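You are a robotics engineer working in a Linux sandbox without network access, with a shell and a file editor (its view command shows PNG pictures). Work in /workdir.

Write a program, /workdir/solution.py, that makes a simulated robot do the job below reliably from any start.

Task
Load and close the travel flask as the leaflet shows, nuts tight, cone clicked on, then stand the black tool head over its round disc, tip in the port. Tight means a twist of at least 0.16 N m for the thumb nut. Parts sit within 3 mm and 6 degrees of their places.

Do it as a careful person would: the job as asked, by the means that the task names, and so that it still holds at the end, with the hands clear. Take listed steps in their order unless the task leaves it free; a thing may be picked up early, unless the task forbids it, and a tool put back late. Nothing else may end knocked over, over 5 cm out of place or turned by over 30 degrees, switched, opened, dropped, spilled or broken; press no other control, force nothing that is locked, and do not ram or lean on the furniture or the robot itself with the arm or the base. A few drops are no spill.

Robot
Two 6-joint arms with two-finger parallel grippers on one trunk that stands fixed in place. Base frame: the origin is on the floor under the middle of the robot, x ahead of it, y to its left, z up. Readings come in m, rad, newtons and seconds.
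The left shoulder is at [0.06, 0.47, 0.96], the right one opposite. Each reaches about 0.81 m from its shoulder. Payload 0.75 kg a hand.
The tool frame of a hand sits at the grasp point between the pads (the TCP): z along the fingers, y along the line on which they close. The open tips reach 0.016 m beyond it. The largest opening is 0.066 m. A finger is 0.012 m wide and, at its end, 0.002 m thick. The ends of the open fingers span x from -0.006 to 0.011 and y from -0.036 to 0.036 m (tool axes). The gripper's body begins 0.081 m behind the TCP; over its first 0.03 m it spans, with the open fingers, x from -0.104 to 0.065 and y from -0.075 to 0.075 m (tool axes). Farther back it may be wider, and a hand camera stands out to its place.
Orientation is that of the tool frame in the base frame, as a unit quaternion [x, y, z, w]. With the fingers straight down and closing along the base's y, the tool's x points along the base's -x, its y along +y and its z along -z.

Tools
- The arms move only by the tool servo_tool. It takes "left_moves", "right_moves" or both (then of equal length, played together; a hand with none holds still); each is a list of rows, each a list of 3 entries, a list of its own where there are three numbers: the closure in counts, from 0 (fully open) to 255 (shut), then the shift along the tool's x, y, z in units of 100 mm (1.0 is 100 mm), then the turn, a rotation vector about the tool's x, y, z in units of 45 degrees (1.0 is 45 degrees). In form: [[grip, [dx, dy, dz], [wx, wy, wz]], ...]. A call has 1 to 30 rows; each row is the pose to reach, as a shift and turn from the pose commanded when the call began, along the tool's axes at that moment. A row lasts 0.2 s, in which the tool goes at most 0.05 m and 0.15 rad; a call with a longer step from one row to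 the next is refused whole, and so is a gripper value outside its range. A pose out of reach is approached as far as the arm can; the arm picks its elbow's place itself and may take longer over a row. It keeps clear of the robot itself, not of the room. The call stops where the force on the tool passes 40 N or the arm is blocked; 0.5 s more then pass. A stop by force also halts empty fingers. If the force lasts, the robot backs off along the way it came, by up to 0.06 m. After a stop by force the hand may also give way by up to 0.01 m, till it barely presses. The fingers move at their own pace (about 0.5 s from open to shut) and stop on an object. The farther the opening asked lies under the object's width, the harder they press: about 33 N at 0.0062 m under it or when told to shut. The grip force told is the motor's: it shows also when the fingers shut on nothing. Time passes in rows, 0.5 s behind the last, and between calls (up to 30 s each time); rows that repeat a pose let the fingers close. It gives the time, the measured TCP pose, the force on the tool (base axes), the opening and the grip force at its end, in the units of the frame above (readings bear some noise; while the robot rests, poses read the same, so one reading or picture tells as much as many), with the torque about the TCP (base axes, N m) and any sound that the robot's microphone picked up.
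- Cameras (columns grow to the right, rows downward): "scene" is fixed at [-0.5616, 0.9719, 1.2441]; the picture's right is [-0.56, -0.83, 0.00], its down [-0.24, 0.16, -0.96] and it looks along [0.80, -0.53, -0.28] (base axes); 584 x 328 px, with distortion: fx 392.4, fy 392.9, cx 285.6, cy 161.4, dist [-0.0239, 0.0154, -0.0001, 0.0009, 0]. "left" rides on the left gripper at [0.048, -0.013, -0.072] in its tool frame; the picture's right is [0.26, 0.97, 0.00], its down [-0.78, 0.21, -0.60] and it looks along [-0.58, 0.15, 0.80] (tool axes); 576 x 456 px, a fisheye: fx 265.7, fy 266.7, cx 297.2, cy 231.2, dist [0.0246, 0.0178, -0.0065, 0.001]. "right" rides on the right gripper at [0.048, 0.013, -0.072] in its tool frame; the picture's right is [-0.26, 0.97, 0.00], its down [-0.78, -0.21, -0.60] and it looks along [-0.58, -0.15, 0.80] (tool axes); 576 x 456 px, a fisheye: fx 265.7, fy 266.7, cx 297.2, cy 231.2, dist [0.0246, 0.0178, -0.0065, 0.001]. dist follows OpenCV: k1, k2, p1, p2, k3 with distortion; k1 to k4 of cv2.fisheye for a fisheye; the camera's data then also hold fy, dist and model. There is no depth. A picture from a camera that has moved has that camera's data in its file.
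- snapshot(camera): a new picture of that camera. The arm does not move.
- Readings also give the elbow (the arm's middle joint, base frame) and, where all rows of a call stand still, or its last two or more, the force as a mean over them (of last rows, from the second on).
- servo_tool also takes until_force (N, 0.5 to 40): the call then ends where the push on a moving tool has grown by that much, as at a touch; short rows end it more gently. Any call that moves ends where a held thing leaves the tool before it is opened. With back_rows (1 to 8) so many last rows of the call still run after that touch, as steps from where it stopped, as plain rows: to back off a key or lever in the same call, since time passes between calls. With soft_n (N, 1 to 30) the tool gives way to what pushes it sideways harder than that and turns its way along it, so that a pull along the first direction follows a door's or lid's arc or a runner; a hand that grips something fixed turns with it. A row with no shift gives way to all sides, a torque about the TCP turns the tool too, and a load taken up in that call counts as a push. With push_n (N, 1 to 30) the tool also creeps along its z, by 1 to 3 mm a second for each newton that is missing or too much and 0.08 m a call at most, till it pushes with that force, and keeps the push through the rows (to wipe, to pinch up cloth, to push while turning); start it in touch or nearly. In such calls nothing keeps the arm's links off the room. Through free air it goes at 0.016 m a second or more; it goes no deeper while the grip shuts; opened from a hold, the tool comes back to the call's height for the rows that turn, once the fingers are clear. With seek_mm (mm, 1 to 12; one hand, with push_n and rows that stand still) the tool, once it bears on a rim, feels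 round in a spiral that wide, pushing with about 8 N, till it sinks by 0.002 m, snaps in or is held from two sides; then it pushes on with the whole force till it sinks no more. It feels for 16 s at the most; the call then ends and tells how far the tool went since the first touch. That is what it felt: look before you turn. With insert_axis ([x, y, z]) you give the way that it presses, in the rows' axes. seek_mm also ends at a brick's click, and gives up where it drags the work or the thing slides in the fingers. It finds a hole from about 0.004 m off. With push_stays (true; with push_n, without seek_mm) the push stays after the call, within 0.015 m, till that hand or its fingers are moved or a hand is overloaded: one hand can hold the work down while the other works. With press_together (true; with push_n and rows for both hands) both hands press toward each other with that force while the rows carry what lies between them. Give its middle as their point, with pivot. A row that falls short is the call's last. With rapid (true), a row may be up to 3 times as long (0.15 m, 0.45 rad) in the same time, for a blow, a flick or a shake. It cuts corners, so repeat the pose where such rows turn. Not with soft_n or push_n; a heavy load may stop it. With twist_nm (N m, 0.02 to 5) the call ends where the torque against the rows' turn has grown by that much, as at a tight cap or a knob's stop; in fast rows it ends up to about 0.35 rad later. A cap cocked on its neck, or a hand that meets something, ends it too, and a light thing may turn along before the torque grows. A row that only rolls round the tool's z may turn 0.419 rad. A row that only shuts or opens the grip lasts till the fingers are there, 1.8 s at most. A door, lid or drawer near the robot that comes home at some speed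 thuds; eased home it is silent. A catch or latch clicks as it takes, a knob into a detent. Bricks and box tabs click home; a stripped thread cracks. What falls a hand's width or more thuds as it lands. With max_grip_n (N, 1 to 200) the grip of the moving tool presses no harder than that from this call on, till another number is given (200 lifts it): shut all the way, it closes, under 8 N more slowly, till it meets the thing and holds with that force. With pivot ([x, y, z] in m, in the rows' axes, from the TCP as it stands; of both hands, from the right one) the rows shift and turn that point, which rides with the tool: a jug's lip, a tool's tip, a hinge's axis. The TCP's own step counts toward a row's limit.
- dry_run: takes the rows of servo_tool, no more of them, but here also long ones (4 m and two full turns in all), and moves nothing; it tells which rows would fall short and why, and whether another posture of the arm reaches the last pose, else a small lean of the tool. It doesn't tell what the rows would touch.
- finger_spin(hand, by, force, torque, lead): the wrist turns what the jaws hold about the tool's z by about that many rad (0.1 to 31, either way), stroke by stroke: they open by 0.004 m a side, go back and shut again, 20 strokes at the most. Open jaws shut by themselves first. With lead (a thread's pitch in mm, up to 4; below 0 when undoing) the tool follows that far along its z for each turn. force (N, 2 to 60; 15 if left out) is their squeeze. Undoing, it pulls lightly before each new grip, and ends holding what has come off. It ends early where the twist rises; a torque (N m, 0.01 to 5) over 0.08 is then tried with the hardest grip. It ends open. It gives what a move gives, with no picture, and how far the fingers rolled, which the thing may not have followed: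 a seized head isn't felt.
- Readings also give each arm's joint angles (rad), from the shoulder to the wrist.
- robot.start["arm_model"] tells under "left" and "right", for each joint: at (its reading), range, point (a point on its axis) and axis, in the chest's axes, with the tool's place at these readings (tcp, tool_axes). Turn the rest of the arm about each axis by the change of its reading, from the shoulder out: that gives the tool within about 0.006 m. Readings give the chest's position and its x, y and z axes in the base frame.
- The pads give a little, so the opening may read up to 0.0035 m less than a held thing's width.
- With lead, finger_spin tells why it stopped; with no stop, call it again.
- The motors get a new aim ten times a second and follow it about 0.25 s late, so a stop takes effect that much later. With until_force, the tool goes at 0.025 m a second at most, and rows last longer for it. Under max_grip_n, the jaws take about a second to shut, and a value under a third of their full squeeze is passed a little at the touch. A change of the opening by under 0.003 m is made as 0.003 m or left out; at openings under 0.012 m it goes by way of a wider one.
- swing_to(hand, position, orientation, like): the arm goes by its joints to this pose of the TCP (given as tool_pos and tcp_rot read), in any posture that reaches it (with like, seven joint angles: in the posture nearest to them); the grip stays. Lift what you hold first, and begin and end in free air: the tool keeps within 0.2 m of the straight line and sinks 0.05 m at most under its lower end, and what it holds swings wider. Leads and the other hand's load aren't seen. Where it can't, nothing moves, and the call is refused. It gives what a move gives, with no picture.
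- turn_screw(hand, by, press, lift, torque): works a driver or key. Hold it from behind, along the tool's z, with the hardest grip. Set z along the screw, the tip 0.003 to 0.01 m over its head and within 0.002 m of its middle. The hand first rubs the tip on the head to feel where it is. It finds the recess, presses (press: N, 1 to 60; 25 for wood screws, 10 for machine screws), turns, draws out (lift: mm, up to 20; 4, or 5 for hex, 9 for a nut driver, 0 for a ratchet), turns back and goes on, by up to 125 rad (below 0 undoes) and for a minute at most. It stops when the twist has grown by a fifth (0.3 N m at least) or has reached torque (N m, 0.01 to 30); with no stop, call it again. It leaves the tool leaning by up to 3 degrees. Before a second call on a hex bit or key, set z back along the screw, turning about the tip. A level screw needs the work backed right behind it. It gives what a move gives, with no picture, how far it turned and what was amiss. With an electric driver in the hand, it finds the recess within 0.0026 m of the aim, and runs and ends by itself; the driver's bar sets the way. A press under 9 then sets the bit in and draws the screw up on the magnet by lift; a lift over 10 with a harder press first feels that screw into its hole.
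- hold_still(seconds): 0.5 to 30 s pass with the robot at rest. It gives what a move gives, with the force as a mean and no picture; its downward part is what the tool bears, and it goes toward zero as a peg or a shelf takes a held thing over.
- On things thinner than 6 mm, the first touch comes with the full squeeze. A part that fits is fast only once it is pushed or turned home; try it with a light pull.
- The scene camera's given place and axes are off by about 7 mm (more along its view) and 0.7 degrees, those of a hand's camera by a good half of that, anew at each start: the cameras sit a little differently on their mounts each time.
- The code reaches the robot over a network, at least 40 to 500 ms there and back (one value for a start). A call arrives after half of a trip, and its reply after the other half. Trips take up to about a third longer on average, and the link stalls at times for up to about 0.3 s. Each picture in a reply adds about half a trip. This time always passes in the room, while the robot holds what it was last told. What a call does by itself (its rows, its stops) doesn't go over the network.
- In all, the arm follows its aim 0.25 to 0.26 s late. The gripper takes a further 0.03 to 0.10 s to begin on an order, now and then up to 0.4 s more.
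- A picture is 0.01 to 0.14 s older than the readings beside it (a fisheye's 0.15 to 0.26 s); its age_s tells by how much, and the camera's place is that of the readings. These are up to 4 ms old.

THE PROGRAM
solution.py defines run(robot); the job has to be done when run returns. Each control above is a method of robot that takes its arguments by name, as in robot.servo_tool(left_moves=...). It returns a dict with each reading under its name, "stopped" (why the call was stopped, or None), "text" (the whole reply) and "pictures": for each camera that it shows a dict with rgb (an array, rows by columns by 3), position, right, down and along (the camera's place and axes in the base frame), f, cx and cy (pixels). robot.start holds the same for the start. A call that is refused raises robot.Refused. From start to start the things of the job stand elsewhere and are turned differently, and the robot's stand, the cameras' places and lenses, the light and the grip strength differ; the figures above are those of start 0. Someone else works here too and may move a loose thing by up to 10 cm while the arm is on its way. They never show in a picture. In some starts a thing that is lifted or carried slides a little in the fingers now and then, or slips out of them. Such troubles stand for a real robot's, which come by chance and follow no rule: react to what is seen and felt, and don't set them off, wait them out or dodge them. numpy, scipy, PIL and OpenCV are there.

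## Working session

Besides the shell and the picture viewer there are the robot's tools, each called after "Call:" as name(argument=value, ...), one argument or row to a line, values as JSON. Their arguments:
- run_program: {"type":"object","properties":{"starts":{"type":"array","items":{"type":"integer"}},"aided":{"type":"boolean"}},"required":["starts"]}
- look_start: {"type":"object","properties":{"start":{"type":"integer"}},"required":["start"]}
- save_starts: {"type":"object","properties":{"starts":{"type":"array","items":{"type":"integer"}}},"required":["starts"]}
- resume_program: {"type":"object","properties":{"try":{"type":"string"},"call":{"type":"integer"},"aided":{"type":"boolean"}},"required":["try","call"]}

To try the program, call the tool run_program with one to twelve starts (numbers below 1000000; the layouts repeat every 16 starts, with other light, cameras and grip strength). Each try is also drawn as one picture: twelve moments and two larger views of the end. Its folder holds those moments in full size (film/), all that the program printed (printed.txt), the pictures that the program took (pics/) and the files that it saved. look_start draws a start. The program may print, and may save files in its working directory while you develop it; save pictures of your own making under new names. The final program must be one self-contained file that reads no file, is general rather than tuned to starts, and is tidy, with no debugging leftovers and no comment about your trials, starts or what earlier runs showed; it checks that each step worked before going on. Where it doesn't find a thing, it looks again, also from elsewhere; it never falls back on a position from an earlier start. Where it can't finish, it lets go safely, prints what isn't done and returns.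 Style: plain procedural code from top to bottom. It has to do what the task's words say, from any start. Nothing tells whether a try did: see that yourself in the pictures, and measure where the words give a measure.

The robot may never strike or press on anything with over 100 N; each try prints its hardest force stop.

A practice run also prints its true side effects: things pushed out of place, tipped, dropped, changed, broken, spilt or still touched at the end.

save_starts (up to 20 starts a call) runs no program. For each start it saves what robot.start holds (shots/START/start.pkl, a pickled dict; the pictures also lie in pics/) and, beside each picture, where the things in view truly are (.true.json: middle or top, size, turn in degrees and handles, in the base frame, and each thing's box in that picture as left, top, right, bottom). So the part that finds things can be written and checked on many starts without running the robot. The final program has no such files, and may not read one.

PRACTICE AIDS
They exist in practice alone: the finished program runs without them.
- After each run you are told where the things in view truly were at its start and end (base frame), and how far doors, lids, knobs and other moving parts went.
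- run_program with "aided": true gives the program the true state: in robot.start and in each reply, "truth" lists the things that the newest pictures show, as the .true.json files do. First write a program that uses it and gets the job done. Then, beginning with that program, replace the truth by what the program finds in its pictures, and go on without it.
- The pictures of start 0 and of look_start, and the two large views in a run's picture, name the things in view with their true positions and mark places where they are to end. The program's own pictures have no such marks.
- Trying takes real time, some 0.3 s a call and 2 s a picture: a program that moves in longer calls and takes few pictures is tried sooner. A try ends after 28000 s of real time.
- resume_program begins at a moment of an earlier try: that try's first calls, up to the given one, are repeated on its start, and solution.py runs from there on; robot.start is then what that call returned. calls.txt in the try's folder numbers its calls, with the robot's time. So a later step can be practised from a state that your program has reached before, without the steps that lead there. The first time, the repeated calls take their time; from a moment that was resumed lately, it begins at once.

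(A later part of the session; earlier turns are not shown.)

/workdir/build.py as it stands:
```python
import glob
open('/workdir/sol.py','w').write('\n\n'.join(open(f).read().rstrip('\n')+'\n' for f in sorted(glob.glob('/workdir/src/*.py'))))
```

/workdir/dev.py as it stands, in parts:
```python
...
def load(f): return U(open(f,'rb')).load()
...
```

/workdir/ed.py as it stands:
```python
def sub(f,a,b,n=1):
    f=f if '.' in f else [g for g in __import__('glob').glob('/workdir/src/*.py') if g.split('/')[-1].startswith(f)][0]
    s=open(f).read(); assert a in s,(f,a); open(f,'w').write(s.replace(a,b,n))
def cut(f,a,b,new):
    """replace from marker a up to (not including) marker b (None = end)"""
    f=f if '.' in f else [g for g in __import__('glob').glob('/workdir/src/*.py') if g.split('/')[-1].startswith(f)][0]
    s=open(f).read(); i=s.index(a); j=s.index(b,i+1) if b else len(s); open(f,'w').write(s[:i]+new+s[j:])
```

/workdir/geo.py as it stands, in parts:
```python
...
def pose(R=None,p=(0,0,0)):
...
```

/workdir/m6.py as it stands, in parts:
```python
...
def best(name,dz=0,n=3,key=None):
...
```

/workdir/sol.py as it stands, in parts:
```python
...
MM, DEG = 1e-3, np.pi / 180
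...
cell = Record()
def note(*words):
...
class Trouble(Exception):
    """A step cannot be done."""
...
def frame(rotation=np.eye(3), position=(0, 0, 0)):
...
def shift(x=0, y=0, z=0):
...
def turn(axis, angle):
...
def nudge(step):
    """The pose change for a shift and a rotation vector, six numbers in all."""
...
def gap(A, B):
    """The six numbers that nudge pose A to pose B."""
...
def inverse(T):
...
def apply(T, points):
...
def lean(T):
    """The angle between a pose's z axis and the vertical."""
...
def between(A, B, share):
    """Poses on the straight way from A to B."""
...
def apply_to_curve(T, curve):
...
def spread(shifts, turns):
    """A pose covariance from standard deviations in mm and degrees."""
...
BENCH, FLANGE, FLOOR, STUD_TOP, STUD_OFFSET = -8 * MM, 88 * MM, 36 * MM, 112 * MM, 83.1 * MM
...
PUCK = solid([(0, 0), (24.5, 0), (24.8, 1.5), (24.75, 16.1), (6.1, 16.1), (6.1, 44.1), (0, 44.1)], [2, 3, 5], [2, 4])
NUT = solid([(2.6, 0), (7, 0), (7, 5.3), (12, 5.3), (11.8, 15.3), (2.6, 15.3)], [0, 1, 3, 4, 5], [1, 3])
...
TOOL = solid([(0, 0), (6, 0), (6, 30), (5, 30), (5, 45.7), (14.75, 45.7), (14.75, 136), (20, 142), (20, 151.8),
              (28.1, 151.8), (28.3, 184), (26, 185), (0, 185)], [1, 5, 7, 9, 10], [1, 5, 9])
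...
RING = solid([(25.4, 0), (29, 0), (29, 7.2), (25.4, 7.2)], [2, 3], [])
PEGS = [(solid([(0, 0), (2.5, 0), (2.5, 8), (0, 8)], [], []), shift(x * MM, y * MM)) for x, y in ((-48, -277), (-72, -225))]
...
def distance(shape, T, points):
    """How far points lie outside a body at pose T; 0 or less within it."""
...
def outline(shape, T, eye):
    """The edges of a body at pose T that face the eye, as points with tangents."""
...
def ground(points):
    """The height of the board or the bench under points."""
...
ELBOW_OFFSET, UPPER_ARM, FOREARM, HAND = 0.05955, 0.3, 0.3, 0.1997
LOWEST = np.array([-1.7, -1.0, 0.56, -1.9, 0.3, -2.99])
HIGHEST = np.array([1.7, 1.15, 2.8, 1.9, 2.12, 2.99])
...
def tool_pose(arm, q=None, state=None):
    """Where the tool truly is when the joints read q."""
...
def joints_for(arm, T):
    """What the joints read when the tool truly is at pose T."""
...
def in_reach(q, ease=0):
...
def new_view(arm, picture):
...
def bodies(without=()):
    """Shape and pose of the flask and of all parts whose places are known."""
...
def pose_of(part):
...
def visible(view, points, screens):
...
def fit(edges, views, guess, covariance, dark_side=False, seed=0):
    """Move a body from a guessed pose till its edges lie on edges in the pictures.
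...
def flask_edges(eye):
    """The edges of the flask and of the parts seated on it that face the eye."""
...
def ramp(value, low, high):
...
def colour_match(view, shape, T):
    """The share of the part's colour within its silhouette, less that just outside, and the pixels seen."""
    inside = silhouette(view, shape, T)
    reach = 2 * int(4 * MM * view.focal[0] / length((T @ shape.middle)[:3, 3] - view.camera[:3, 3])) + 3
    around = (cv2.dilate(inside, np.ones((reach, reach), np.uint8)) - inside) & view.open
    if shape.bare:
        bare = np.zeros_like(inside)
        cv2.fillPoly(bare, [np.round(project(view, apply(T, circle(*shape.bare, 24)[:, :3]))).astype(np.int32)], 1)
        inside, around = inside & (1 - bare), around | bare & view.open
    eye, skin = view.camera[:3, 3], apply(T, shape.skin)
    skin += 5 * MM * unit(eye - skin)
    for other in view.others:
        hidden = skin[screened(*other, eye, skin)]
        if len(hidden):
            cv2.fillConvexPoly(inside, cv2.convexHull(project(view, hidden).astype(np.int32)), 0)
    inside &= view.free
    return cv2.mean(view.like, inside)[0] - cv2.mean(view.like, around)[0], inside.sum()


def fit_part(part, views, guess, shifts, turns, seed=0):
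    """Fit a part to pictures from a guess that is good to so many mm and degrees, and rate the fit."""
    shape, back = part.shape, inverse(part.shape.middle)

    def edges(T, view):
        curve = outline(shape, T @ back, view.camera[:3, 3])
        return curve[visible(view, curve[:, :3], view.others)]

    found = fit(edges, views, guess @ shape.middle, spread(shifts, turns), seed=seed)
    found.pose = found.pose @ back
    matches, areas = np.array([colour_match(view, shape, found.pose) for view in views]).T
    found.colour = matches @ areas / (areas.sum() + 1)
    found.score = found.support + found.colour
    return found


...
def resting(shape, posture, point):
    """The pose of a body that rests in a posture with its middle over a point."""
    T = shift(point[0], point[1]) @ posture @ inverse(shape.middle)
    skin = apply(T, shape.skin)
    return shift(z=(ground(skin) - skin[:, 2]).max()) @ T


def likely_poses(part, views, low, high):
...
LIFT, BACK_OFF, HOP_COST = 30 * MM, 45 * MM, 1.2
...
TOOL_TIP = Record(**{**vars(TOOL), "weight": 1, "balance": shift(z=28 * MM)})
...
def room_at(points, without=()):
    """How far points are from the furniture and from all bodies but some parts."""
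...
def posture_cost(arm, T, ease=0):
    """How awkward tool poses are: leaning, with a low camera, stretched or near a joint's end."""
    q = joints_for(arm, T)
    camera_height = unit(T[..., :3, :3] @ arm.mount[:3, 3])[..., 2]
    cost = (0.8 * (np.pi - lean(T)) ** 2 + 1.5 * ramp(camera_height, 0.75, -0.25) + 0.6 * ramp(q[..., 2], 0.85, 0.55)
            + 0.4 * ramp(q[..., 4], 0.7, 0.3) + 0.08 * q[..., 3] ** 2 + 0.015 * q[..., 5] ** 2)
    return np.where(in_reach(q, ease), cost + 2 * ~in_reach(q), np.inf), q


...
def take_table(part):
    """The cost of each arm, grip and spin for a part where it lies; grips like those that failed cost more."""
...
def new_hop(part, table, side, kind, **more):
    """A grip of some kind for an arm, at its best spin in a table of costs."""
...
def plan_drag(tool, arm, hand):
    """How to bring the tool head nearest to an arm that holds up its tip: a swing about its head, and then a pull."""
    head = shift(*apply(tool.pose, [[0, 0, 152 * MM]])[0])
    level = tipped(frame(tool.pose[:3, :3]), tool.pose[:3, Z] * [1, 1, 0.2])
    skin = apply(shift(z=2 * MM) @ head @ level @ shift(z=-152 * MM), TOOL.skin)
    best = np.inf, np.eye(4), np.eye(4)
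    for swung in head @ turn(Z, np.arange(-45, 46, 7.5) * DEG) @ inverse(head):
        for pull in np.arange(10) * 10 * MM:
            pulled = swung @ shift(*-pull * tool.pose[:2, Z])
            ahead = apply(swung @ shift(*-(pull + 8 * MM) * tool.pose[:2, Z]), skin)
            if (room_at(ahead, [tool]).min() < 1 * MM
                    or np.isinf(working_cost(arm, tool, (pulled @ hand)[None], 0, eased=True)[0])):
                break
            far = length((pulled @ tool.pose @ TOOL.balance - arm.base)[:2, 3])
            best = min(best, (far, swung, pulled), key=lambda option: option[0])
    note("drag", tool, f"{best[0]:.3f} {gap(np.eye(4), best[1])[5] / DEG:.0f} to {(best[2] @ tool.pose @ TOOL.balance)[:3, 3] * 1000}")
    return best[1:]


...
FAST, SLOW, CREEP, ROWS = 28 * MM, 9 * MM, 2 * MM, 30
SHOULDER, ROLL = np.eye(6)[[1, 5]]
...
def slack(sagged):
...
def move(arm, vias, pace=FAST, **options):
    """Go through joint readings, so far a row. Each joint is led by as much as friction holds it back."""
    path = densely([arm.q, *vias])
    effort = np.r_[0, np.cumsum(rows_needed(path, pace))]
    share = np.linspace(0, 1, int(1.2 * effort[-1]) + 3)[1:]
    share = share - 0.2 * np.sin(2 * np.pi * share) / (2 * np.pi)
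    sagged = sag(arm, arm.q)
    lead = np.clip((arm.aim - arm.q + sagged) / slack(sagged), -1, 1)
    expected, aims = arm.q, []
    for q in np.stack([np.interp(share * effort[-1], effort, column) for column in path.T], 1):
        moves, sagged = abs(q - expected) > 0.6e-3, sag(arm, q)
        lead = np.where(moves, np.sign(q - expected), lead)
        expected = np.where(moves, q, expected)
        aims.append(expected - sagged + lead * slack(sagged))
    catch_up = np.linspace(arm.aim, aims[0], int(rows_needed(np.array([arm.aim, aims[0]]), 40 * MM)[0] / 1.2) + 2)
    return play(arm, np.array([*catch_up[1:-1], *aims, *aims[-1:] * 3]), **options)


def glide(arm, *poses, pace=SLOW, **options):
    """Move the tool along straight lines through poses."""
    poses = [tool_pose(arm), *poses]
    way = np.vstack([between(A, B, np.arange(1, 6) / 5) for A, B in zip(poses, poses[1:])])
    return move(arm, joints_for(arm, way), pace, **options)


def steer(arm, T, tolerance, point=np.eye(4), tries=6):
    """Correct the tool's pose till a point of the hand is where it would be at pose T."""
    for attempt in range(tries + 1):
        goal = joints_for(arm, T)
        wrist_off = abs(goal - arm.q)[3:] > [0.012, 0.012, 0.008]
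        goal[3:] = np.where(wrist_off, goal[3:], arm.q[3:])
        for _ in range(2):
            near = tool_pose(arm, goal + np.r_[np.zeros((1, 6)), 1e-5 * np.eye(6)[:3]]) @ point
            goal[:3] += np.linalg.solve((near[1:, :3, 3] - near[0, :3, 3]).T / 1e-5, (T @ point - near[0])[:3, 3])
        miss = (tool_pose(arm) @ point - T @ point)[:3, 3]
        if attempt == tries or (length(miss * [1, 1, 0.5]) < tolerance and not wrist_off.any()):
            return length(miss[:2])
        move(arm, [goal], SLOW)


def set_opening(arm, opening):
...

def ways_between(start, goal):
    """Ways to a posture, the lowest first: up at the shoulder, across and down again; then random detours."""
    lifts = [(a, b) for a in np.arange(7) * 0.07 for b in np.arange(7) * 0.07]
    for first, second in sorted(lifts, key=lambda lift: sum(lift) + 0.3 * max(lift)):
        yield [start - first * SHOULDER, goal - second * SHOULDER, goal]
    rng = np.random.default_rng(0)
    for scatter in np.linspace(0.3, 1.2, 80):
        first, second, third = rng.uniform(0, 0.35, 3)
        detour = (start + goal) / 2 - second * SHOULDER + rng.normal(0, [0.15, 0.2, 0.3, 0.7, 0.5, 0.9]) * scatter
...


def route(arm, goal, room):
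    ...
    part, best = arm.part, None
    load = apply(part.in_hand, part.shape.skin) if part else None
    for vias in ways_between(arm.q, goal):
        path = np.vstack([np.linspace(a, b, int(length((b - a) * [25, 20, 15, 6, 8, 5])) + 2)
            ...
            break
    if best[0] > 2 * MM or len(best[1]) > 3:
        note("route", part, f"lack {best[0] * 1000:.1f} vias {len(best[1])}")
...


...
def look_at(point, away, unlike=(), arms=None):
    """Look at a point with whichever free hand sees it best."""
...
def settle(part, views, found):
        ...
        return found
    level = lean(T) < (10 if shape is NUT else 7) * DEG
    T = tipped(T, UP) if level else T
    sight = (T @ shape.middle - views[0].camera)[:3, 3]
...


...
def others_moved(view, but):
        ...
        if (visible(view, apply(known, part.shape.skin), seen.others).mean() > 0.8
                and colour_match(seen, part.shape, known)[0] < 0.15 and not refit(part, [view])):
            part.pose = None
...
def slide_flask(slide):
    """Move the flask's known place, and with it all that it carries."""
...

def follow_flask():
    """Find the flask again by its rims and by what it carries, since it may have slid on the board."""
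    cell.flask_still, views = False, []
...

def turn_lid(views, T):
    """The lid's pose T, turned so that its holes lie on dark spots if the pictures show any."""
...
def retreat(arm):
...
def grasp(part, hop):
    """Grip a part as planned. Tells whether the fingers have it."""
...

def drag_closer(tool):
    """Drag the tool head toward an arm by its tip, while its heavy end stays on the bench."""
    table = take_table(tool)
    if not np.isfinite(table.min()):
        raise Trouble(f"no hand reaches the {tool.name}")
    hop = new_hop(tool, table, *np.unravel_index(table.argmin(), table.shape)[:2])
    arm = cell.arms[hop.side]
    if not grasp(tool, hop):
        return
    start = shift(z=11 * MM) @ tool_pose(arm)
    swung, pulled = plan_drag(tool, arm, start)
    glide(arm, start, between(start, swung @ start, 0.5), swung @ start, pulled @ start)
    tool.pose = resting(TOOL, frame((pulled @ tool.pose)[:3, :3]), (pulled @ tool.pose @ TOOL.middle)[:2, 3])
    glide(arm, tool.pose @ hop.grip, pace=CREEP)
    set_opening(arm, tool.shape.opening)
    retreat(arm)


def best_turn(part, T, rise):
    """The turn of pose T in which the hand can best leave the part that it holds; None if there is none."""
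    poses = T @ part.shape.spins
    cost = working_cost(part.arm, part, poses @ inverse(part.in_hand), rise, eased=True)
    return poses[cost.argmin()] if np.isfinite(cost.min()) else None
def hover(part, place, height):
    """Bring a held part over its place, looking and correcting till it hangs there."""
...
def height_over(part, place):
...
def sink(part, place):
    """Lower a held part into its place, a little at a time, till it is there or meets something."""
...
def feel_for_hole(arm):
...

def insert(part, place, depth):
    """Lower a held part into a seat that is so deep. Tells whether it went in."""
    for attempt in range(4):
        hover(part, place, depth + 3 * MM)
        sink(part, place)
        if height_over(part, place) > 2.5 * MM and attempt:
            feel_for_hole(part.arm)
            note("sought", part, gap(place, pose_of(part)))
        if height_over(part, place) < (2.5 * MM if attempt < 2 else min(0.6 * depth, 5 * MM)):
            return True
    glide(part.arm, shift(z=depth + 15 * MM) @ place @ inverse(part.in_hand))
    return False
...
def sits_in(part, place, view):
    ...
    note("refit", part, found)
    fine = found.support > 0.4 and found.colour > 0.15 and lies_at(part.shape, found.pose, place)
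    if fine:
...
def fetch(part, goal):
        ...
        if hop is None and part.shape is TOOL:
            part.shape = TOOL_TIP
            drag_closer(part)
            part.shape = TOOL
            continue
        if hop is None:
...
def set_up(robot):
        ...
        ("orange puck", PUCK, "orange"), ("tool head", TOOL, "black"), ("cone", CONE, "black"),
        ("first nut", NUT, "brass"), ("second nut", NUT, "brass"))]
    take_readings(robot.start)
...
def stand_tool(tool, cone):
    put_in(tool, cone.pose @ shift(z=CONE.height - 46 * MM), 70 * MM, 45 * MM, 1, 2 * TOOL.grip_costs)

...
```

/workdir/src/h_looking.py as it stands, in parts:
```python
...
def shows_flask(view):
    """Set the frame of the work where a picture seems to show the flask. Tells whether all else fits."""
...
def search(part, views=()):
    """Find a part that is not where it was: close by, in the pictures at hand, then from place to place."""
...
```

```bash
cd /workdir; ./R 027_start58 412 446 170; ./R 027_start58 133 146 170;  ./R 027_start60 395 512 150 | grep -v refit | tail -22 | sed -e 's/second nut//' -e 's/; the commanded.*//' | cut -c1-170
```

```text
412 flask [-0.5 0.2 0.1 0. 0. 0.4] sup 0.68 n 662
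412 == checkpoint 412 tighten the first nut
412 plan second nut 1 last True cost 4.86 to [0. -82.9 106.] 0 lean 28
416 refit second nut [-40. -261.7 -2.9] lean 10.1 az 154 sup 0.77 col 0.91 n 65 chg [2.1 -2.6 -3.3 -8.7 -5.1 -0.] | t-e [-1.8 1.1 2.4] tilt 0
416 plan second nut 1 last True cost 5.57 to [0. -82.9 106.] 0 lean 22
420 refit second nut [-43.1 -260.2 -0.4] lean 0.0 az -74 sup 0.56 col 0.94 n 50 chg [-2.7 1.2 3.1 4.3 9.1 0.1] | t-e [0.1 0.2 -0.3] tilt 0
420 plan second nut 1 last True cost 4.78 to [0. -82.9 106.] 0 lean 31
424 refit second nut [-40.4 -262.9 1.5] lean 14.2 az 132 sup 0.65 col 0.91 n 54 chg [2.7 -2.7 1.8 -10.5 -9.5 -0.] | t-e [-1.3 1.5 -1.9] tilt 0
424 plan second nut 1 last True cost 4.64 to [0. -82.9 106.] 0 lean 19
428 refit second nut [-43.1 -260.4 -0.3] lean 0.0 az -160 sup 0.60 col 0.95 n 50 chg [-2.9 2.7 -0.8 10.5 9.5 0.2] | t-e [0.1 0.4 -0.4] tilt 0
428 plan second nut 1 last True cost 4.77 to [0. -82.9 106.] 0 lean 31
432 refit second nut [-42.8 -260.4 -0.4] lean 0.0 az 125 sup 0.61 col 0.95 n 66 chg [0.2 0.1 -0.1 -0. -0. 0.] | t-e [-0.2 0.4 -0.3] tilt 0
435 refit second nut [-42.7 -260.2 -0.5] lean 0.0 az -106 sup 0.65 col 0.94 n 64 chg [0.1 0.2 -0.1 0. 0. -0.] | t-e [-0.3 0.2 -0.1] tilt 0
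438 grip second nut [-0.5 2.6 -0.8 0.4 0.1 -0.3]
440 risen second nut 28 of 30
442 in hand second nut [-48.1 -264. 28.8] lean 0.4 az 81 sup 0.58 col 0.90 n 44 chg [0.1 -0. 0.4 -0.1 0.1 0.] | t-e [0.1 -0.1 0.6] tilt 1
442 SLID second nut [-47.7 -264.4 30.9] lean 2.4 az 138 sup 0.73 col 0.92 n 39 chg [-0.5 -0.3 2.5 -1.6 1.7 -0.]
445 in hand second nut [-5.2 -82.3 130.9] lean 0.8 az -13 sup 0.56 col 0.39 n 39 chg [0.1 -0.1 -0.5 -0.2 -0.5 0.] | t-e [0.1 0.3 -0.5] tilt 2
445 SLID second nut [-5.3 -82.1 129.7] lean 1.3 az -35 sup 0.68 col 0.40 n 39 chg [0.1 -0.3 -1.7 -0.8 -0.5 -0.]
133 in hand purple puck [-17.2 30.5 96.7] lean 0.5 az 114 sup 0.77 col 0.50 n 43 chg [0.5 0.9 -0.2 0.7 -0.4 0.] | t-e [0.3 0.4 0.2] tilt 1
136 in hand purple puck [-17.6 31.9 44.6] lean 0.6 az -61 sup 0.72 col 0.41 n 47 chg [0.2 -0.7 -0.5 -0.5 -0. -0.] | t-e [0.4 0.3 0.4] tilt 1
136 hover purple puck [-0.1 1.4]
139 in hand purple puck [-18.1 29.9 45.] lean 0.2 az 19 sup 0.72 col 0.26 n 46 chg [0. 0.2 -0.1 0.1 0. 0.] | t-e [-0. 0. 1.] tilt 1
139 hover purple puck [-0.6 -0.5]
140 sunk purple puck [0.6 -0.3 -1.5 -0.1 0.2 -0.4]
140 force purple puck [6. -7. 7.3]
144 refit purple puck [-17.8 31.2 34.1] lean 1.3 az -103 sup 0.79 col 0.13 n 86 chg [-1. -0.4 -0.5 -0.5 0.9 0.4] | t-e [-0.1 0.3 1.9] tilt 0
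144 search purple puck [-16.7 29.9 40.] lean 2.4 az 143 sup 0.76 col 0.38 n 86
144 plan purple puck 0 last True cost 0.15 to [-17.5 30.5 36.] 0 lean 9
410 twisted  False tz [0.29, -0.04, 0.12] F [-6.6 -12.2 0.1] w 0.0226 at [-7.4 -86.9 123.1] nut [-7. -87. 109.] 31.0 flask [-3. -4.] -93.0
416 twisted  False tz [0.21, -0.02, 0.12] F [-6.6 -12.3 -0.2] w 0.0226 at [-7. -87.2 122.1] nut [-7. -87. 109.] -80.0 flask [-3. -4.] -93.0
424 twisted  False tz [0.28, -0.03, 0.12] F [-6.7 -11.7 -0.] w 0.0226 at [-9.7 -87.6 123.8] nut [-8. -88. 108.] 164.0 flask [-3. -5.] -93.0
430 twisted  False tz [0.25, -0.03, 0.12] F [-6.8 -11.9 0.] w 0.0226 at [-8.4 -88.2 123.] nut [-9. -88. 108.] 54.0 flask [-3. -5.] -94.0
436 twisted  False tz [0.18, -0.03, 0.15] F [-6.6 -11.9 -0.3] w 0.0226 at [-8.7 -88.4 122.9] nut [-9. -88. 108.] -58.0 flask [-3. -5.] -94.0
444 twisted  False tz [0.11, -0.05, 0.11] F [-6.1 -11.1 -0.1] w 0.0226 at [-9.5 -88.8 122.6] nut [-9. -89. 108.] -169.0 flask [-4. -6.] -94.
450 ! servo_tool stopped in row 13 (right hand): the torque grew by the amount asked
450 twisted  True tz [0.06, -0.14, -0.17] F [-1.2 -2.4 0.3] w 0.0226 at [-9.7 -88.5 123.1] nut [-10. -89. 107.] 140.0 flask [-4. -6.] -94.0
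458 twisted  False tz [0.08, -0.08, 0.09] F [5.6 6.7 0.4] w 0.0226 at [-9.9 -88.1 125.5] nut [-10. -89. 107.] 128.0 flask [-4. -6.] -94.0
464 ! servo_tool stopped in row 3 (right hand): the torque grew by the amount asked
464 twisted  True tz [0.14, -0.31, -0.2] F [-7.8 -7.8 -4.3] w 0.0222 at [-9.7 -88.3 119.3] nut [-10. -89. 107.] 129.0 flask [-4. -6.] -94.0
472 twisted  False tz [-0.07, 0.08, 0.2] F [9.2 10.9 0.9] w 0.0226 at [-9.9 -88.1 119.7] nut [-10. -89. 107.] 127.0 flask [-4. -6.] -94.0
480 ! servo_tool stopped in row 6 (right hand): the torque grew by the amount asked
480 twisted  True tz [0.04, -0.17, -0.16] F [-6.2 -6.9 -0.6] w 0.0226 at [-10.3 -88.9 124.6] nut [-10. -89. 107.] 127.0 flask [-4. -6.] -95.
488 twisted  False tz [-0.06, 0.02, 0.23] F [9.1 10.3 1.2] w 0.0226 at [-10.2 -88.5 120.4] nut [-11. -89. 107.] 125.0 flask [-4. -6.] -95.0
494 ! servo_tool stopped in row 3 (right hand): the torque grew by the amount asked
494 twisted  True tz [0.08, -0.17, -0.26] F [-7.7 -8.2 0.2] w 0.0226 at [-10.3 -89.3 120.4] nut [-11. -89. 107.] 125.0 flask [-4. -6.] -95.0
502 ! servo_tool stopped in row 4 (right hand): the torque grew by the amount asked
502 twisted  True tz [0.07, -0.19, -0.25] F [-7.2 -7.3 -0.1] w 0.0226 at [-10.9 -89.9 120.8] nut [-11. -89. 107.] 125.0 flask [-4. -7.] -95.
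512 flask [-3.3 -6.2 -0.1 -0.1 -0.1 -5.2] sup 0.67 n 657
512 == checkpoint 512 tighten the 
512 plan disc 1 last True cost 0.94 to [-3.6 -6.1 94.] 0 lean 31
```

```bash
cd /workdir; ls runs/027_start60; grep -n -i -E 'nut' runs/027_start60/*.txt | grep -v -e '^runs/027_start60/log' -e calls.txt | head; python3 - <<'E'
import re,glob
for d in sorted(glob.glob('/workdir/runs/02[67]_start*')):
    L=open(d+'/log.txt').read().split('\n'); out=[]
    for l in L:
        if ' stroke ' in l[:30]: out.append('| '+' '.join(l.split()[-4:]))
        m=re.search(r'twisted.*nut (True|False) tz \[(.*?)\].* nut \[(.*?)\] (\S+) flask \[(.*?)\] (\S+)',l)
        if m and (m[1]=='True' or (out[-1][0]!='|' )): out.append(f'{m[1][0]}{(float(m[4])-float(m[6]))%360:.0f}')
    print(d[-7:],' '.join(out))
E
```

```text
calls.txt
ck
film
film.png
lk
log.txt
moves.pkl
pics
printed.txt
solution.py
start32 | left 325 lean 0 T135 T134 | left 320 lean 0 T186 T186
start33 | left 325 lean 0 T264 T264 | left 125 lean 16 T320 F310 T306 F304 T304 T303
start34 
start35 | left 325 lean 0 T301 T299 | left 325 lean 0 T63
start36 
start39 | left 320 lean 0 T92 T92 | right 100 lean 24 T358 F353 T352 F351 T351 F348 T348 T347
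start40 | left 320 lean 0 T288 T288 | left 320 lean 0 T172 T172
start42 
start44 
start45 | left 320 lean 0 T206 T206 | left 325 lean 0 T312 T311
start46 | left 325 lean 0 T113 T113 | left 325 lean 0 T225 T225
start47 | left 320 lean 0 T9 T9 | left 325 lean 0 T111 F107 T107 T107
start50 
start52 | left 320 lean 0 T142 T134 | left 115 lean 16 T309 T300
start56 | left 320 lean 0 T188 F180 T179 T179 | left 320 lean 0 T121 T115
start58 | left 320 lean 0 T99 T89 | left 85 lean 40 T203 F198 T198 T197
start60 | left 325 lean 0 T216 T210 | right 110 lean 16 T234 F222 T223 F221 T222 F220 T220 T220
start62 | left 325 lean 0 T143 T131 | left 325 lean 0 T245 T237
```

```bash
cd /workdir; python3 -c "
import cv2
a=cv2.imread('runs/027_start60/film.png'); print(a.shape); h=a.shape[0]; cv2.imwrite('v/a.jpg',a[int(h*.58):],[1,92])"; ls runs/027_start60/film
```

```text
(1000, 1280, 3)
00_0s.png
01_50s.png
02_99s.png
03_156s.png
04_256s.png
05_363s.png
06_563s.png
07_737s.png
08_924s.png
09_1146s.png
10_1339s.png
11_1607s.png
```

View /workdir/v/a.jpg

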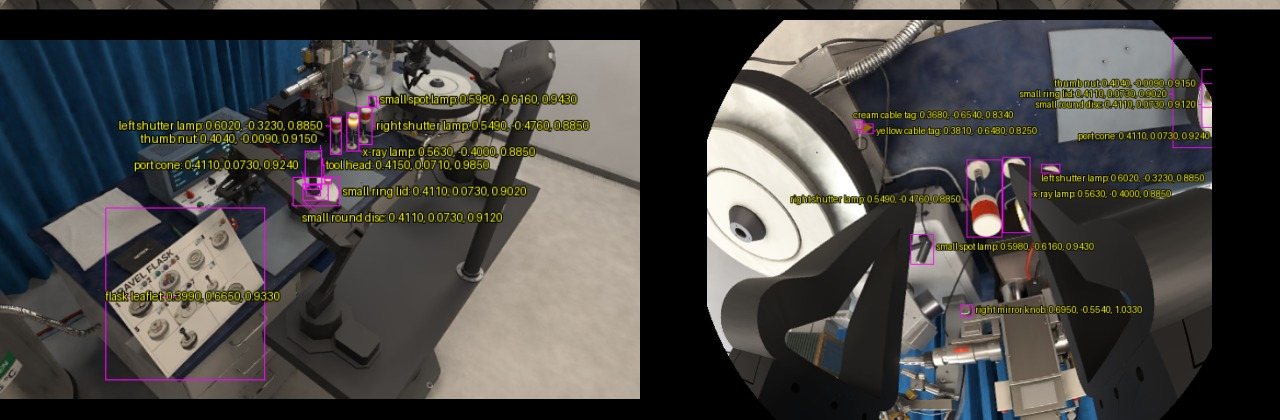

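```bash
cd /workdir; python3 -c "
import cv2
a=cv2.imread('start0/pics/000_left.png'); cv2.imwrite('v/a.jpg',cv2.resize(a,None,fx=1.7,fy=1.7,interpolation=cv2.INTER_CUBIC),[1,92])"; python3 - <<'E'
import json
d=json.load(open('/workdir/shots/0/pics/000_left.true.json')); print(d.keys()); print([ (t['name'],[k for k in t if k not in('name','centre','size','yaw','tilt','foot_top_z','box')]) for t in d['things']])
E
```

```text
dict_keys(['time_s', 'things'])
[('orange mini puck', []), ('purple mini puck', []), ('teal mini puck', []), ('small ring lid', []), ('small round disc', []), ('tool head', []), ('thumb nut', []), ('thumb nut', []), ('port cone', []), ('travel flask', []), ('flask board', []), ('yellow cable tag', ['moves', 'axis', 'pivot', 'now', 'shut_open']), ('small spot lamp', [])]
```

View /workdir/v/a.jpg

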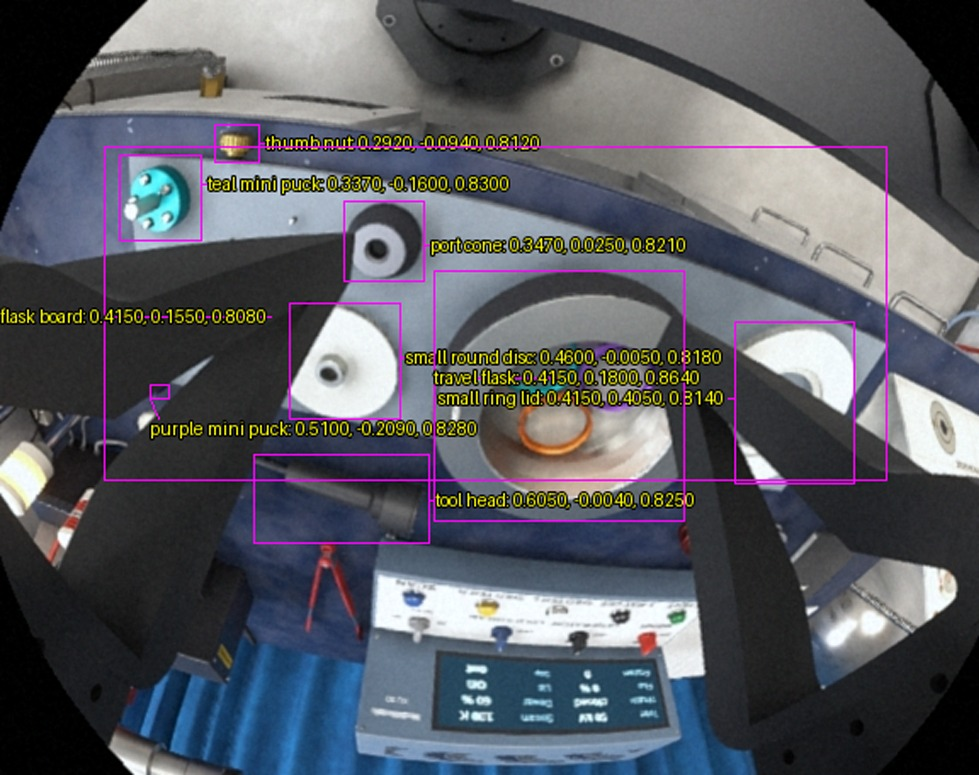

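```bash
cd /workdir; python3 -c "
import cv2,pickle,numpy as np
s=pickle.load(open('shots/50/start.pkl','rb')); a=s['pictures']['left']['rgb'][...,::-1]
a=cv2.rotate(np.ascontiguousarray(a[60:456,90:500]),cv2.ROTATE_180); cv2.imwrite('v/a.jpg',cv2.resize(a,None,fx=2.6,fy=2.6,interpolation=cv2.INTER_CUBIC),[1,92])"
```

```text
(no output)
```

View /workdir/v/a.jpg

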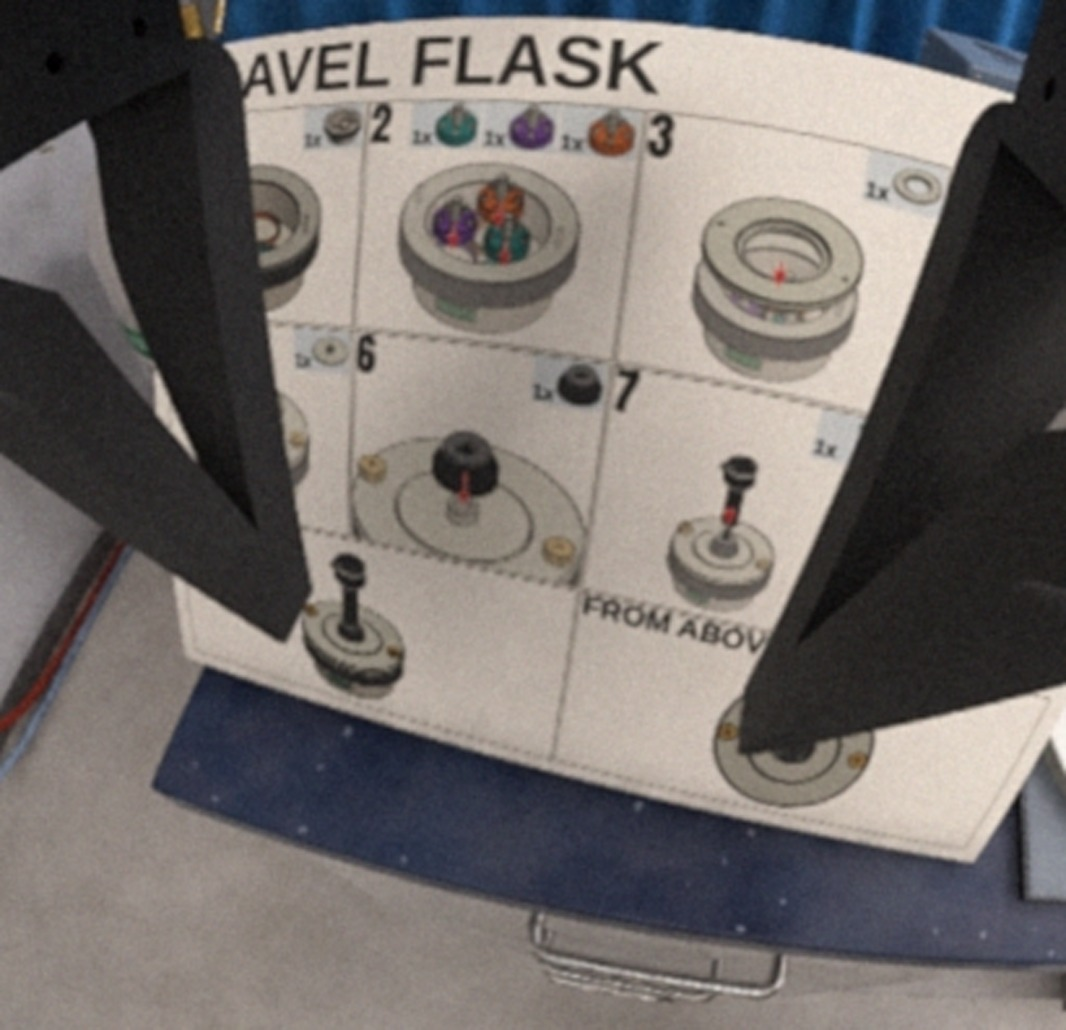

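```bash
cd /workdir; ls runs | head -8; ls runs/00[1-4]*/pics | head -40; python3 -c "
import cv2,pickle,numpy as np
s=pickle.load(open('shots/50/start.pkl','rb')); a=s['pictures']['left']['rgb'][...,::-1]
a=cv2.rotate(np.ascontiguousarray(a[60:456,90:500]),cv2.ROTATE_180)
cv2.imwrite('v/a.jpg',np.hstack([cv2.resize(a[y:y+80,x:x+70],None,fx=7,fy=7,interpolation=cv2.INTER_LANCZOS4) for x,y in((102,200),(243,165),(270,240))]),[1,92])"
```

```text
002_start2
004_start3
005_start12
005_start9
006_start3
007_start0
007_start1
008_start0
runs/002_start2/pics:
000_left.json
000_left.png
000_right.json
000_right.png
000_scene.json
000_scene.png

runs/004_start3/pics:
000_left.json
000_left.png
000_right.json
000_right.png
000_scene.json
000_scene.png
002_left.json
002_left.png
005_left.json
005_left.png
007_left.json
007_left.png
009_left.json
009_left.png
012_left.json
012_left.png
014_left.json
014_left.png
016_left.json
016_left.png
018_left.json
018_left.png
021_left.json
021_left.png
023_left.json
023_left.png
025_left.json
025_left.png
027_left.json
027_left.png
030_right.json
```

View /workdir/v/a.jpg

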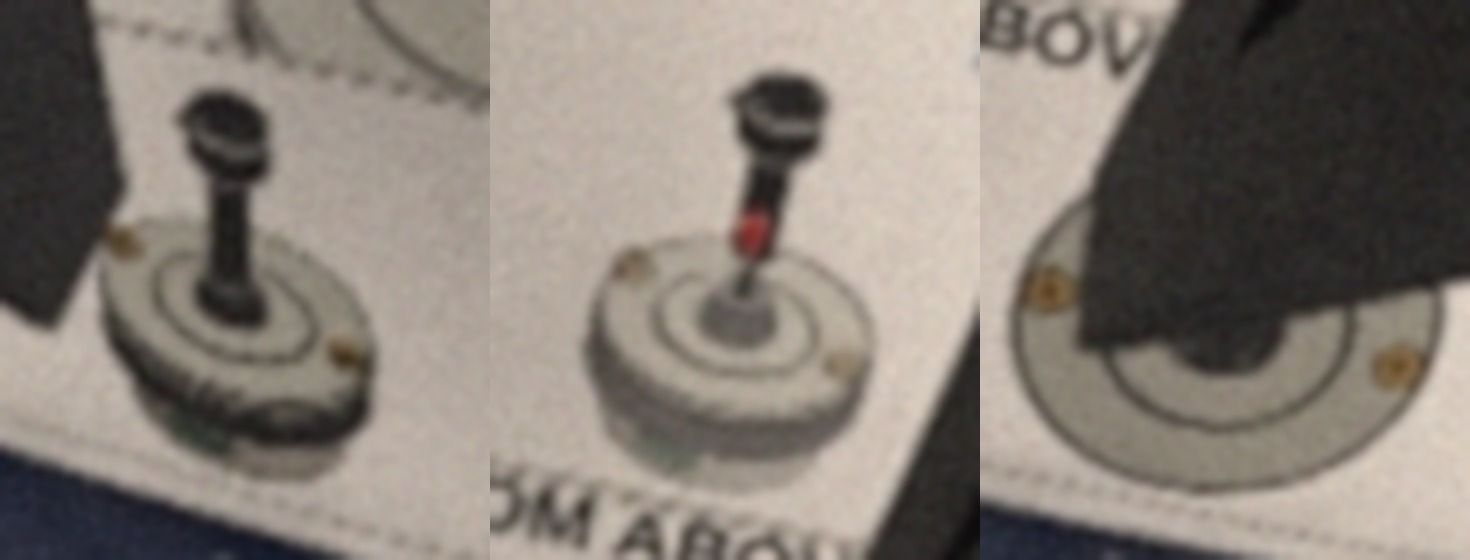

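```bash
cd /workdir
python3 - <<'E'
from ed import *
# limits
sub('c',"LOWEST = np.array(","# The ends of the joints, and the narrower range in which work is planned.\nJOINT_ENDS = np.array([[-3.05, -1.81, 0.25, -3.05, -1.83, -3.05], [3.05, 1.218, 3.1, 3.05, 2.195, 3.05]])\nLOWEST = np.array(")
sub('g',"aims.append(expected - sagged + lead * slack(sagged))","aims.append(np.clip(expected - sagged + lead * slack(sagged), *JOINT_ENDS))")
sub('g',"    return move(arm, joints_for(arm, way), pace, **options)\n","    return move(arm, unwound(arm, way), pace, **options)\n")
sub('g',"def glide(arm","""def unwound(arm, poses):
    \"\"\"The joint readings along a row of tool poses, without jumps by full turns.\"\"\"
    return np.unwrap(np.vstack([arm.q, joints_for(arm, poses)]), axis=0)[1:]


def glide(arm""")
sub('g',"        goal = joints_for(arm, T)\n        wrist_off","        goal = unwound(arm, T)[0]\n        wrist_off")
sub('f',"+ 0.4 * ramp(q[..., 4], 0.7, 0.3) + 0.08 * q[..., 3] ** 2 + 0.015 * q[..., 5] ** 2)","+ 0.4 * ramp(q[..., 4], 0.7, 0.3) + 0.08 * q[..., 3] ** 2 + 0.015 * q[..., 5] ** 2\n            + 0.6 * ramp(abs(q[..., 5]), 2.6, 3))")
sub('f',"""            if (room_at(ahead, [tool]).min() < 1 * MM
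                    or np.isinf(""","""            if (room_at(ahead, [tool]).min() < 1 * MM
                    or abs(joints_for(arm, pulled @ hand) - joints_for(arm, hand)).max() > np.pi
                    or np.isinf(""")
# routes that first back straight off
cut('g','def ways_between(start, goal):','    rng = np.random','''def ways_to(arm, goal):
    """Ways to a posture, the lowest first.

    They go up at the shoulder, across and down again; then the same after backing off; then by random detours.
    """
    start, backed = arm.q, unwound(arm, tool_pose(arm) @ shift(z=-BACK_OFF))[0]
    lifts = sorted(np.ndindex(7, 7), key=lambda lift: sum(lift) + 0.3 * max(lift))
    for first, second in np.array(lifts) * 0.07:
        yield [start - first * SHOULDER, goal - second * SHOULDER, goal]
    if in_reach(backed) and abs(backed - start).max() < 1:
        for first, second in np.array(lifts) * 0.07:
            yield [backed, backed - first * SHOULDER, goal - second * SHOULDER, goal]
''')
sub('g',"ways_between(arm.q, goal)","ways_to(arm, goal)")
sub('g',"if best[0] > 2 * MM or len(best[1]) > 3:","if best[0] > 2 * MM:")
# drag: go by where the hand got to
cut('i','def drag_closer(tool):','def best_turn','''def drag_closer(tool):
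    """Drag the tool head toward an arm by its tip, while its heavy end stays on the bench."""
    tool.shape = TOOL_TIP
    table = take_table(tool)
    if not np.isfinite(table.min()):
        raise Trouble(f"no hand reaches the {tool.name}")
    hop = new_hop(tool, table, *np.unravel_index(table.argmin(), table.shape)[:2])
    arm = cell.arms[hop.side]
    if grasp(tool, hop):
        start = shift(z=11 * MM) @ tool_pose(arm)
        swung, pulled = plan_drag(tool, arm, start)
        glide(arm, start, between(start, swung @ start, 0.5), swung @ start, pulled @ start)
        dragged = tool_pose(arm) @ inverse(start) @ tool.pose
        heading = turn(Z, np.arctan2(*dragged[1::-1, Z]) - np.arctan2(*tool.pose[1::-1, Z]))
        tool.pose = resting(TOOL, heading @ frame(tool.pose[:3, :3]), (dragged @ TOOL.middle)[:2, 3])
        glide(arm, tool.pose @ hop.grip, pace=CREEP)
        set_opening(arm, TOOL_TIP.opening)
        retreat(arm)
    tool.shape = TOOL


''')
sub('i',"""            part.shape = TOOL_TIP
            drag_closer(part)
            part.shape = TOOL
""","            drag_closer(part)\n")
# insertion: more tries, seek on every other
cut('i','def insert(part, place, depth):','    glide(part.arm, shift(z=depth + 15','''def insert(part, place, depth):
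    """Lower a held part into a seat that is so deep. Tells whether it went in."""
    for attempt in range(6):
        hover(part, place, depth + 3 * MM)
        sink(part, place)
        if height_over(part, place) > 2.5 * MM and attempt % 2 and part.shape is not TOOL:
            feel_for_hole(part.arm)
            note("sought", part, gap(place, pose_of(part)))
        if height_over(part, place) < (2.5 * MM if attempt < 2 else min(0.6 * depth, 5 * MM)):
            return True
''')
sub('k',"70 * MM, 45 * MM, 1,","75 * MM, 51 * MM, 1,")
# colour inside only for seated parts
sub('e','''    """The share of the part's colour within its silhouette, less that just outside, and the pixels seen."""''','''    """The shares of the part's colour within its silhouette and just outside it, and the pixels seen."""''')
sub('e',"return cv2.mean(view.like, inside)[0] - cv2.mean(view.like, around)[0], inside.sum()","return cv2.mean(view.like, inside)[0], cv2.mean(view.like, around)[0], inside.sum()")
sub('e',"""    matches, areas = np.array([colour_match(view, shape, found.pose) for view in views]).T
    found.colour = matches @ areas / (areas.sum() + 1)
""","""    inside, around, areas = np.array([colour_match(view, shape, found.pose) for view in views]).T
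    found.filled, found.colour = [inside, inside - around] @ areas / (areas.sum() + 1)
""")
sub('h',"colour_match(seen, part.shape, known)[0] < 0.15","np.subtract(*colour_match(seen, part.shape, known)[:2]) < 0.15")
sub('i',"found.support > 0.4 and found.colour > 0.15 and lies_at","found.support > 0.4 and found.filled > 0.25 and lies_at")
# level unless on an edge or a peg
sub('h',"    level = lean(T) < (10 if shape is NUT else 7) * DEG\n","""    skin = apply(T, shape.skin)
    propped = np.ptp(ground(skin)) > 0 or min(distance(*body, skin).min() for body in PEGS + bodies([part])) < 3 * MM
    level = lean(T) < (22 if not propped else 10 if shape is NUT else 7) * DEG
""")
# flask fit apart from the look
cut('h','def follow_flask():','def turn_lid','''def fit_flask(view, doubt):
    """Fit the flask by its rims, rings and riders, within so many mm and degrees. Tells whether it was found."""
    riders = bodies([part for part in cell.parts if not part.seated])
    rings = [cell.flask @ part.seat for part in cell.parts if part.shape is PUCK and not part.seated]

    def edges(T, view):
        slide = T @ inverse(cell.flask)
        seen = Record(**{**vars(view), "camera": inverse(slide) @ view.camera})
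        eye = seen.camera[:3, 3]
        curve = np.vstack([flask_edges(eye)] + [outline(RING, ring, eye) for ring in rings])
        return apply_to_curve(slide, curve[visible(seen, curve[:, :3], riders)])

    found = max((fit(edges, [view], cell.flask, spread((doubt, doubt, 0.5), (0.1, 0.1, doubt)), seed=seed)
                 for seed in range(doubt)), key=lambda each: each.support)
    note("flask", None, f"{gap(np.eye(4), found.pose) * [1e3, 1e3, 1e3, 57, 57, 57]} sup {found.support:.2f} n {found.count}")
    if found.support > 0.5:
        slide_flask(cell.flask @ nudge(gap(cell.flask, found.pose) * [1, 1, 0, 0, 0, 1]) @ inverse(cell.flask))
    return found.support > 0.5


def follow_flask():
    """Find the flask again, since it may have slid on the board."""
    cell.flask_still, views = False, []
    for doubt in (3, 8, 16):
        view = look_at((cell.flask @ shift(z=FLANGE))[:3, 3], 0.13, views)
        if view and fit_flask(view, doubt):
            cell.flask_still = True
            return
        views += [view] if view else []
    raise Trouble("the flask was lost from sight")


''')
sub('h',"    follow_flask()\n    right.base","    fit_flask(views[0], 3)\n    right.base")
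E
python3 build.py; python3 lint.py; cat > t23.py <<'E'
from dev import *
import sol,json
sol.note=lambda *a:print(a[2],end=' ')
for s in sorted(int(x) for x in os.listdir('shots')):
    st=pickle.load(open(f'shots/{s}/start.pkl','rb')); set_up(Record(start=st)); v=new_view(cell.arms[0],st['pictures']['left']); print(s,end=': '); ok=shows_flask(v)
    if ok: fit_flask(v,3)
    print(ok)
E
export OMP_NUM_THREADS=1; python3 t23.py | sed 's/  */ /g'
```

```text
unused local words in note
unused local attempt in hover
long 205 124
long 535 122
long 966 123
0: -1 [2 1 0] [77.9 78.1 88.9] [ 0.2 -0.2 -0. -0. 0. 0.2] sup 0.65 n 446 True
1: -1 [2 1 0] [79.1 88.9 88.6] [ 0.3 -0.1 -0.2 -0. -0. 0.1] sup 0.72 n 505 True
2: 0 [2 1 0] [74.5 78.2 88.9] [ 0.4 0.1 -0.2 0. -0. -0.1] sup 0.63 n 486 True
3: 1 [2 1 0] [79.6 84.1 88.9] [ 0.2 0. 0. -0. -0. -0. ] sup 0.65 n 529 True
4: 1 [2 1 0] [76.8 83.2 88.9] [ 0.2 -0.2 -0. -0.1 -0. -0. ] sup 0.64 n 497 True
5: -1 [2 1 0] [77.1 79.2 86.9] [ 0.4 -0.1 -0.1 -0. -0. 0.1] sup 0.68 n 405 True
6: 0 [2 1 0] [80. 88.7 88.9] [ 0.2 -0.1 0.1 -0. -0. -0.1] sup 0.64 n 541 True
7: 1 [2 1 0] [76. 84.1 88.9] [ 0.5 0. -0.2 -0. -0. 0.1] sup 0.56 n 490 True
8: 1 [2 1 0] [78.3 81.6 88.8] [ 0.2 0.1 -0.1 0. -0.1 -0.3] sup 0.60 n 493 True
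9: -1 [2 1 0] [84.4 88.9 88.9] [ 0.3 -0.1 -0.3 -0. -0. 0.3] sup 0.66 n 526 True
10: 1 [2 1 0] [77.8 76.6 87.6] [ 0.4 0.2 -0.2 0. -0. -0.3] sup 0.64 n 492 True
11: 0 [2 1 0] [82.7 88.9 88.9] [ 0.4 -0.1 -0.2 0. -0.1 0. ] sup 0.66 n 527 True
12: 0 [2 1 0] [82.1 65.2 88.9] [ 0.3 -0.3 -0.1 -0. -0. 0. ] sup 0.62 n 489 True
13: 0 [2 1 0] [78.8 77.3 88.9] [ 0.3 -0.2 -0.1 -0. -0. 0.1] sup 0.66 n 411 True
14: 0 [2 1 0] [77.2 82.5 88.5] [ 0.2 -0. -0. -0. -0. 0.2] sup 0.59 n 427 True
15: 2 [2 1 0] [78.2 81.8 88. ] [ 0.2 -0.2 -0. -0. -0. 0.7] sup 0.57 n 437 True
16: -1 [2 1 0] [77.4 80.5 88.9] [ 0.5 -0.3 -0.2 -0. -0. -0.1] sup 0.65 n 422 True
17: 0 [2 1 0] [79.3 88.9 88.9] [ 0.2 -0.1 -0.2 -0. 0. 0.1] sup 0.65 n 504 True
18: 1 [2 1 0] [71.7 79.7 88.8] [ 0.5 0. -0.1 -0. -0.1 -0.5] sup 0.57 n 488 True
50: False
100: 1 [2 1 0] [76.1 81.9 88.9] [ 0.4 0.2 -0.1 -0. -0. -0.3] sup 0.68 n 520 True
101: 1 [2 1 0] [78.7 84. 88.2] [ 0.4 -0.2 -0. -0. -0. -0.2] sup 0.59 n 530 True
102: 1 [2 1 0] [77.7 75.2 88.8] [ 0.3 -0.3 -0.1 -0. 0. 0.5] sup 0.66 n 461 True
103: 0 [2 1 0] [78.9 83.8 87.4] [ 0.3 0.1 -0. 0. -0. -0. ] sup 0.66 n 499 True
104: -2 [2 1 0] [76.7 81.9 88.3] [ 0.3 0. -0.1 -0. -0.1 -0.4] sup 0.61 n 494 True
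105: 0 [2 1 0] [77.3 78.3 88.9] [ 0.3 -0.1 -0. -0. -0. 0.2] sup 0.70 n 406 True
106: 2 [2 1 0] [78.9 79.1 88.1] [ 0.3 0.2 -0.1 0. -0. 0. ] sup 0.61 n 502 True
107: -1 [2 1 0] [79.5 76. 88.9] [ 0.1 -0.1 0. -0. 0. -0. ] sup 0.67 n 392 True
108: 0 [2 1 0] [83.1 83. 88.9] [ 0.2 -0.1 -0.1 -0. -0. -0.1] sup 0.62 n 552 True
109: 0 [2 1 0] [80.8 88.9 88.8] [ 0.5 -0.1 -0.4 0. -0.1 0. ] sup 0.61 n 527 True
110: 1 [2 1 0] [76.5 78.2 88.4] [ 0.4 -0.2 -0.1 0. -0. -0.9] sup 0.64 n 381 True
111: 0 [2 1 0] [80.1 83.5 88.9] [ 0.2 -0. -0. -0. -0. 0. ] sup 0.69 n 539 True
112: -1 [2 1 0] [79.3 80. 86.9] [ 0.3 -0.1 -0.1 -0. -0. 0. ] sup 0.66 n 412 True
113: 0 [2 1 0] [83.8 83.1 88.9] [ 0.2 0. -0. -0. -0. -0.2] sup 0.63 n 551 True
114: 1 [2 1 0] [78. 81.3 88.7] [ 0.4 0.1 -0.1 -0. -0. -0.2] sup 0.66 n 502 True
115: 0 [2 1 0] [77.2 76.5 88.9] [ 0.4 -0.1 -0.1 -0. -0. -0. ] sup 0.62 n 465 True
116: 0 [2 1 0] [77.7 81.2 88.9] [ 0.3 -0.1 -0.1 -0. -0. -0.5] sup 0.63 n 499 True
122: 1 [2 1 0] [75.4 79.1 88.8] [ 0.3 0.1 -0.1 0. -0. -0.1] sup 0.60 n 490 True
130: 2 [2 1 0] [74.5 79.6 88.4] [ 0.5 0.1 -0.1 -0. -0.1 -0.8] sup 0.58 n 489 True
5001: 2 [2 1 0] [76. 74.8 88.6] [ 0.1 -0.2 -0. -0. 0. 1. ] sup 0.60 n 428 True
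```

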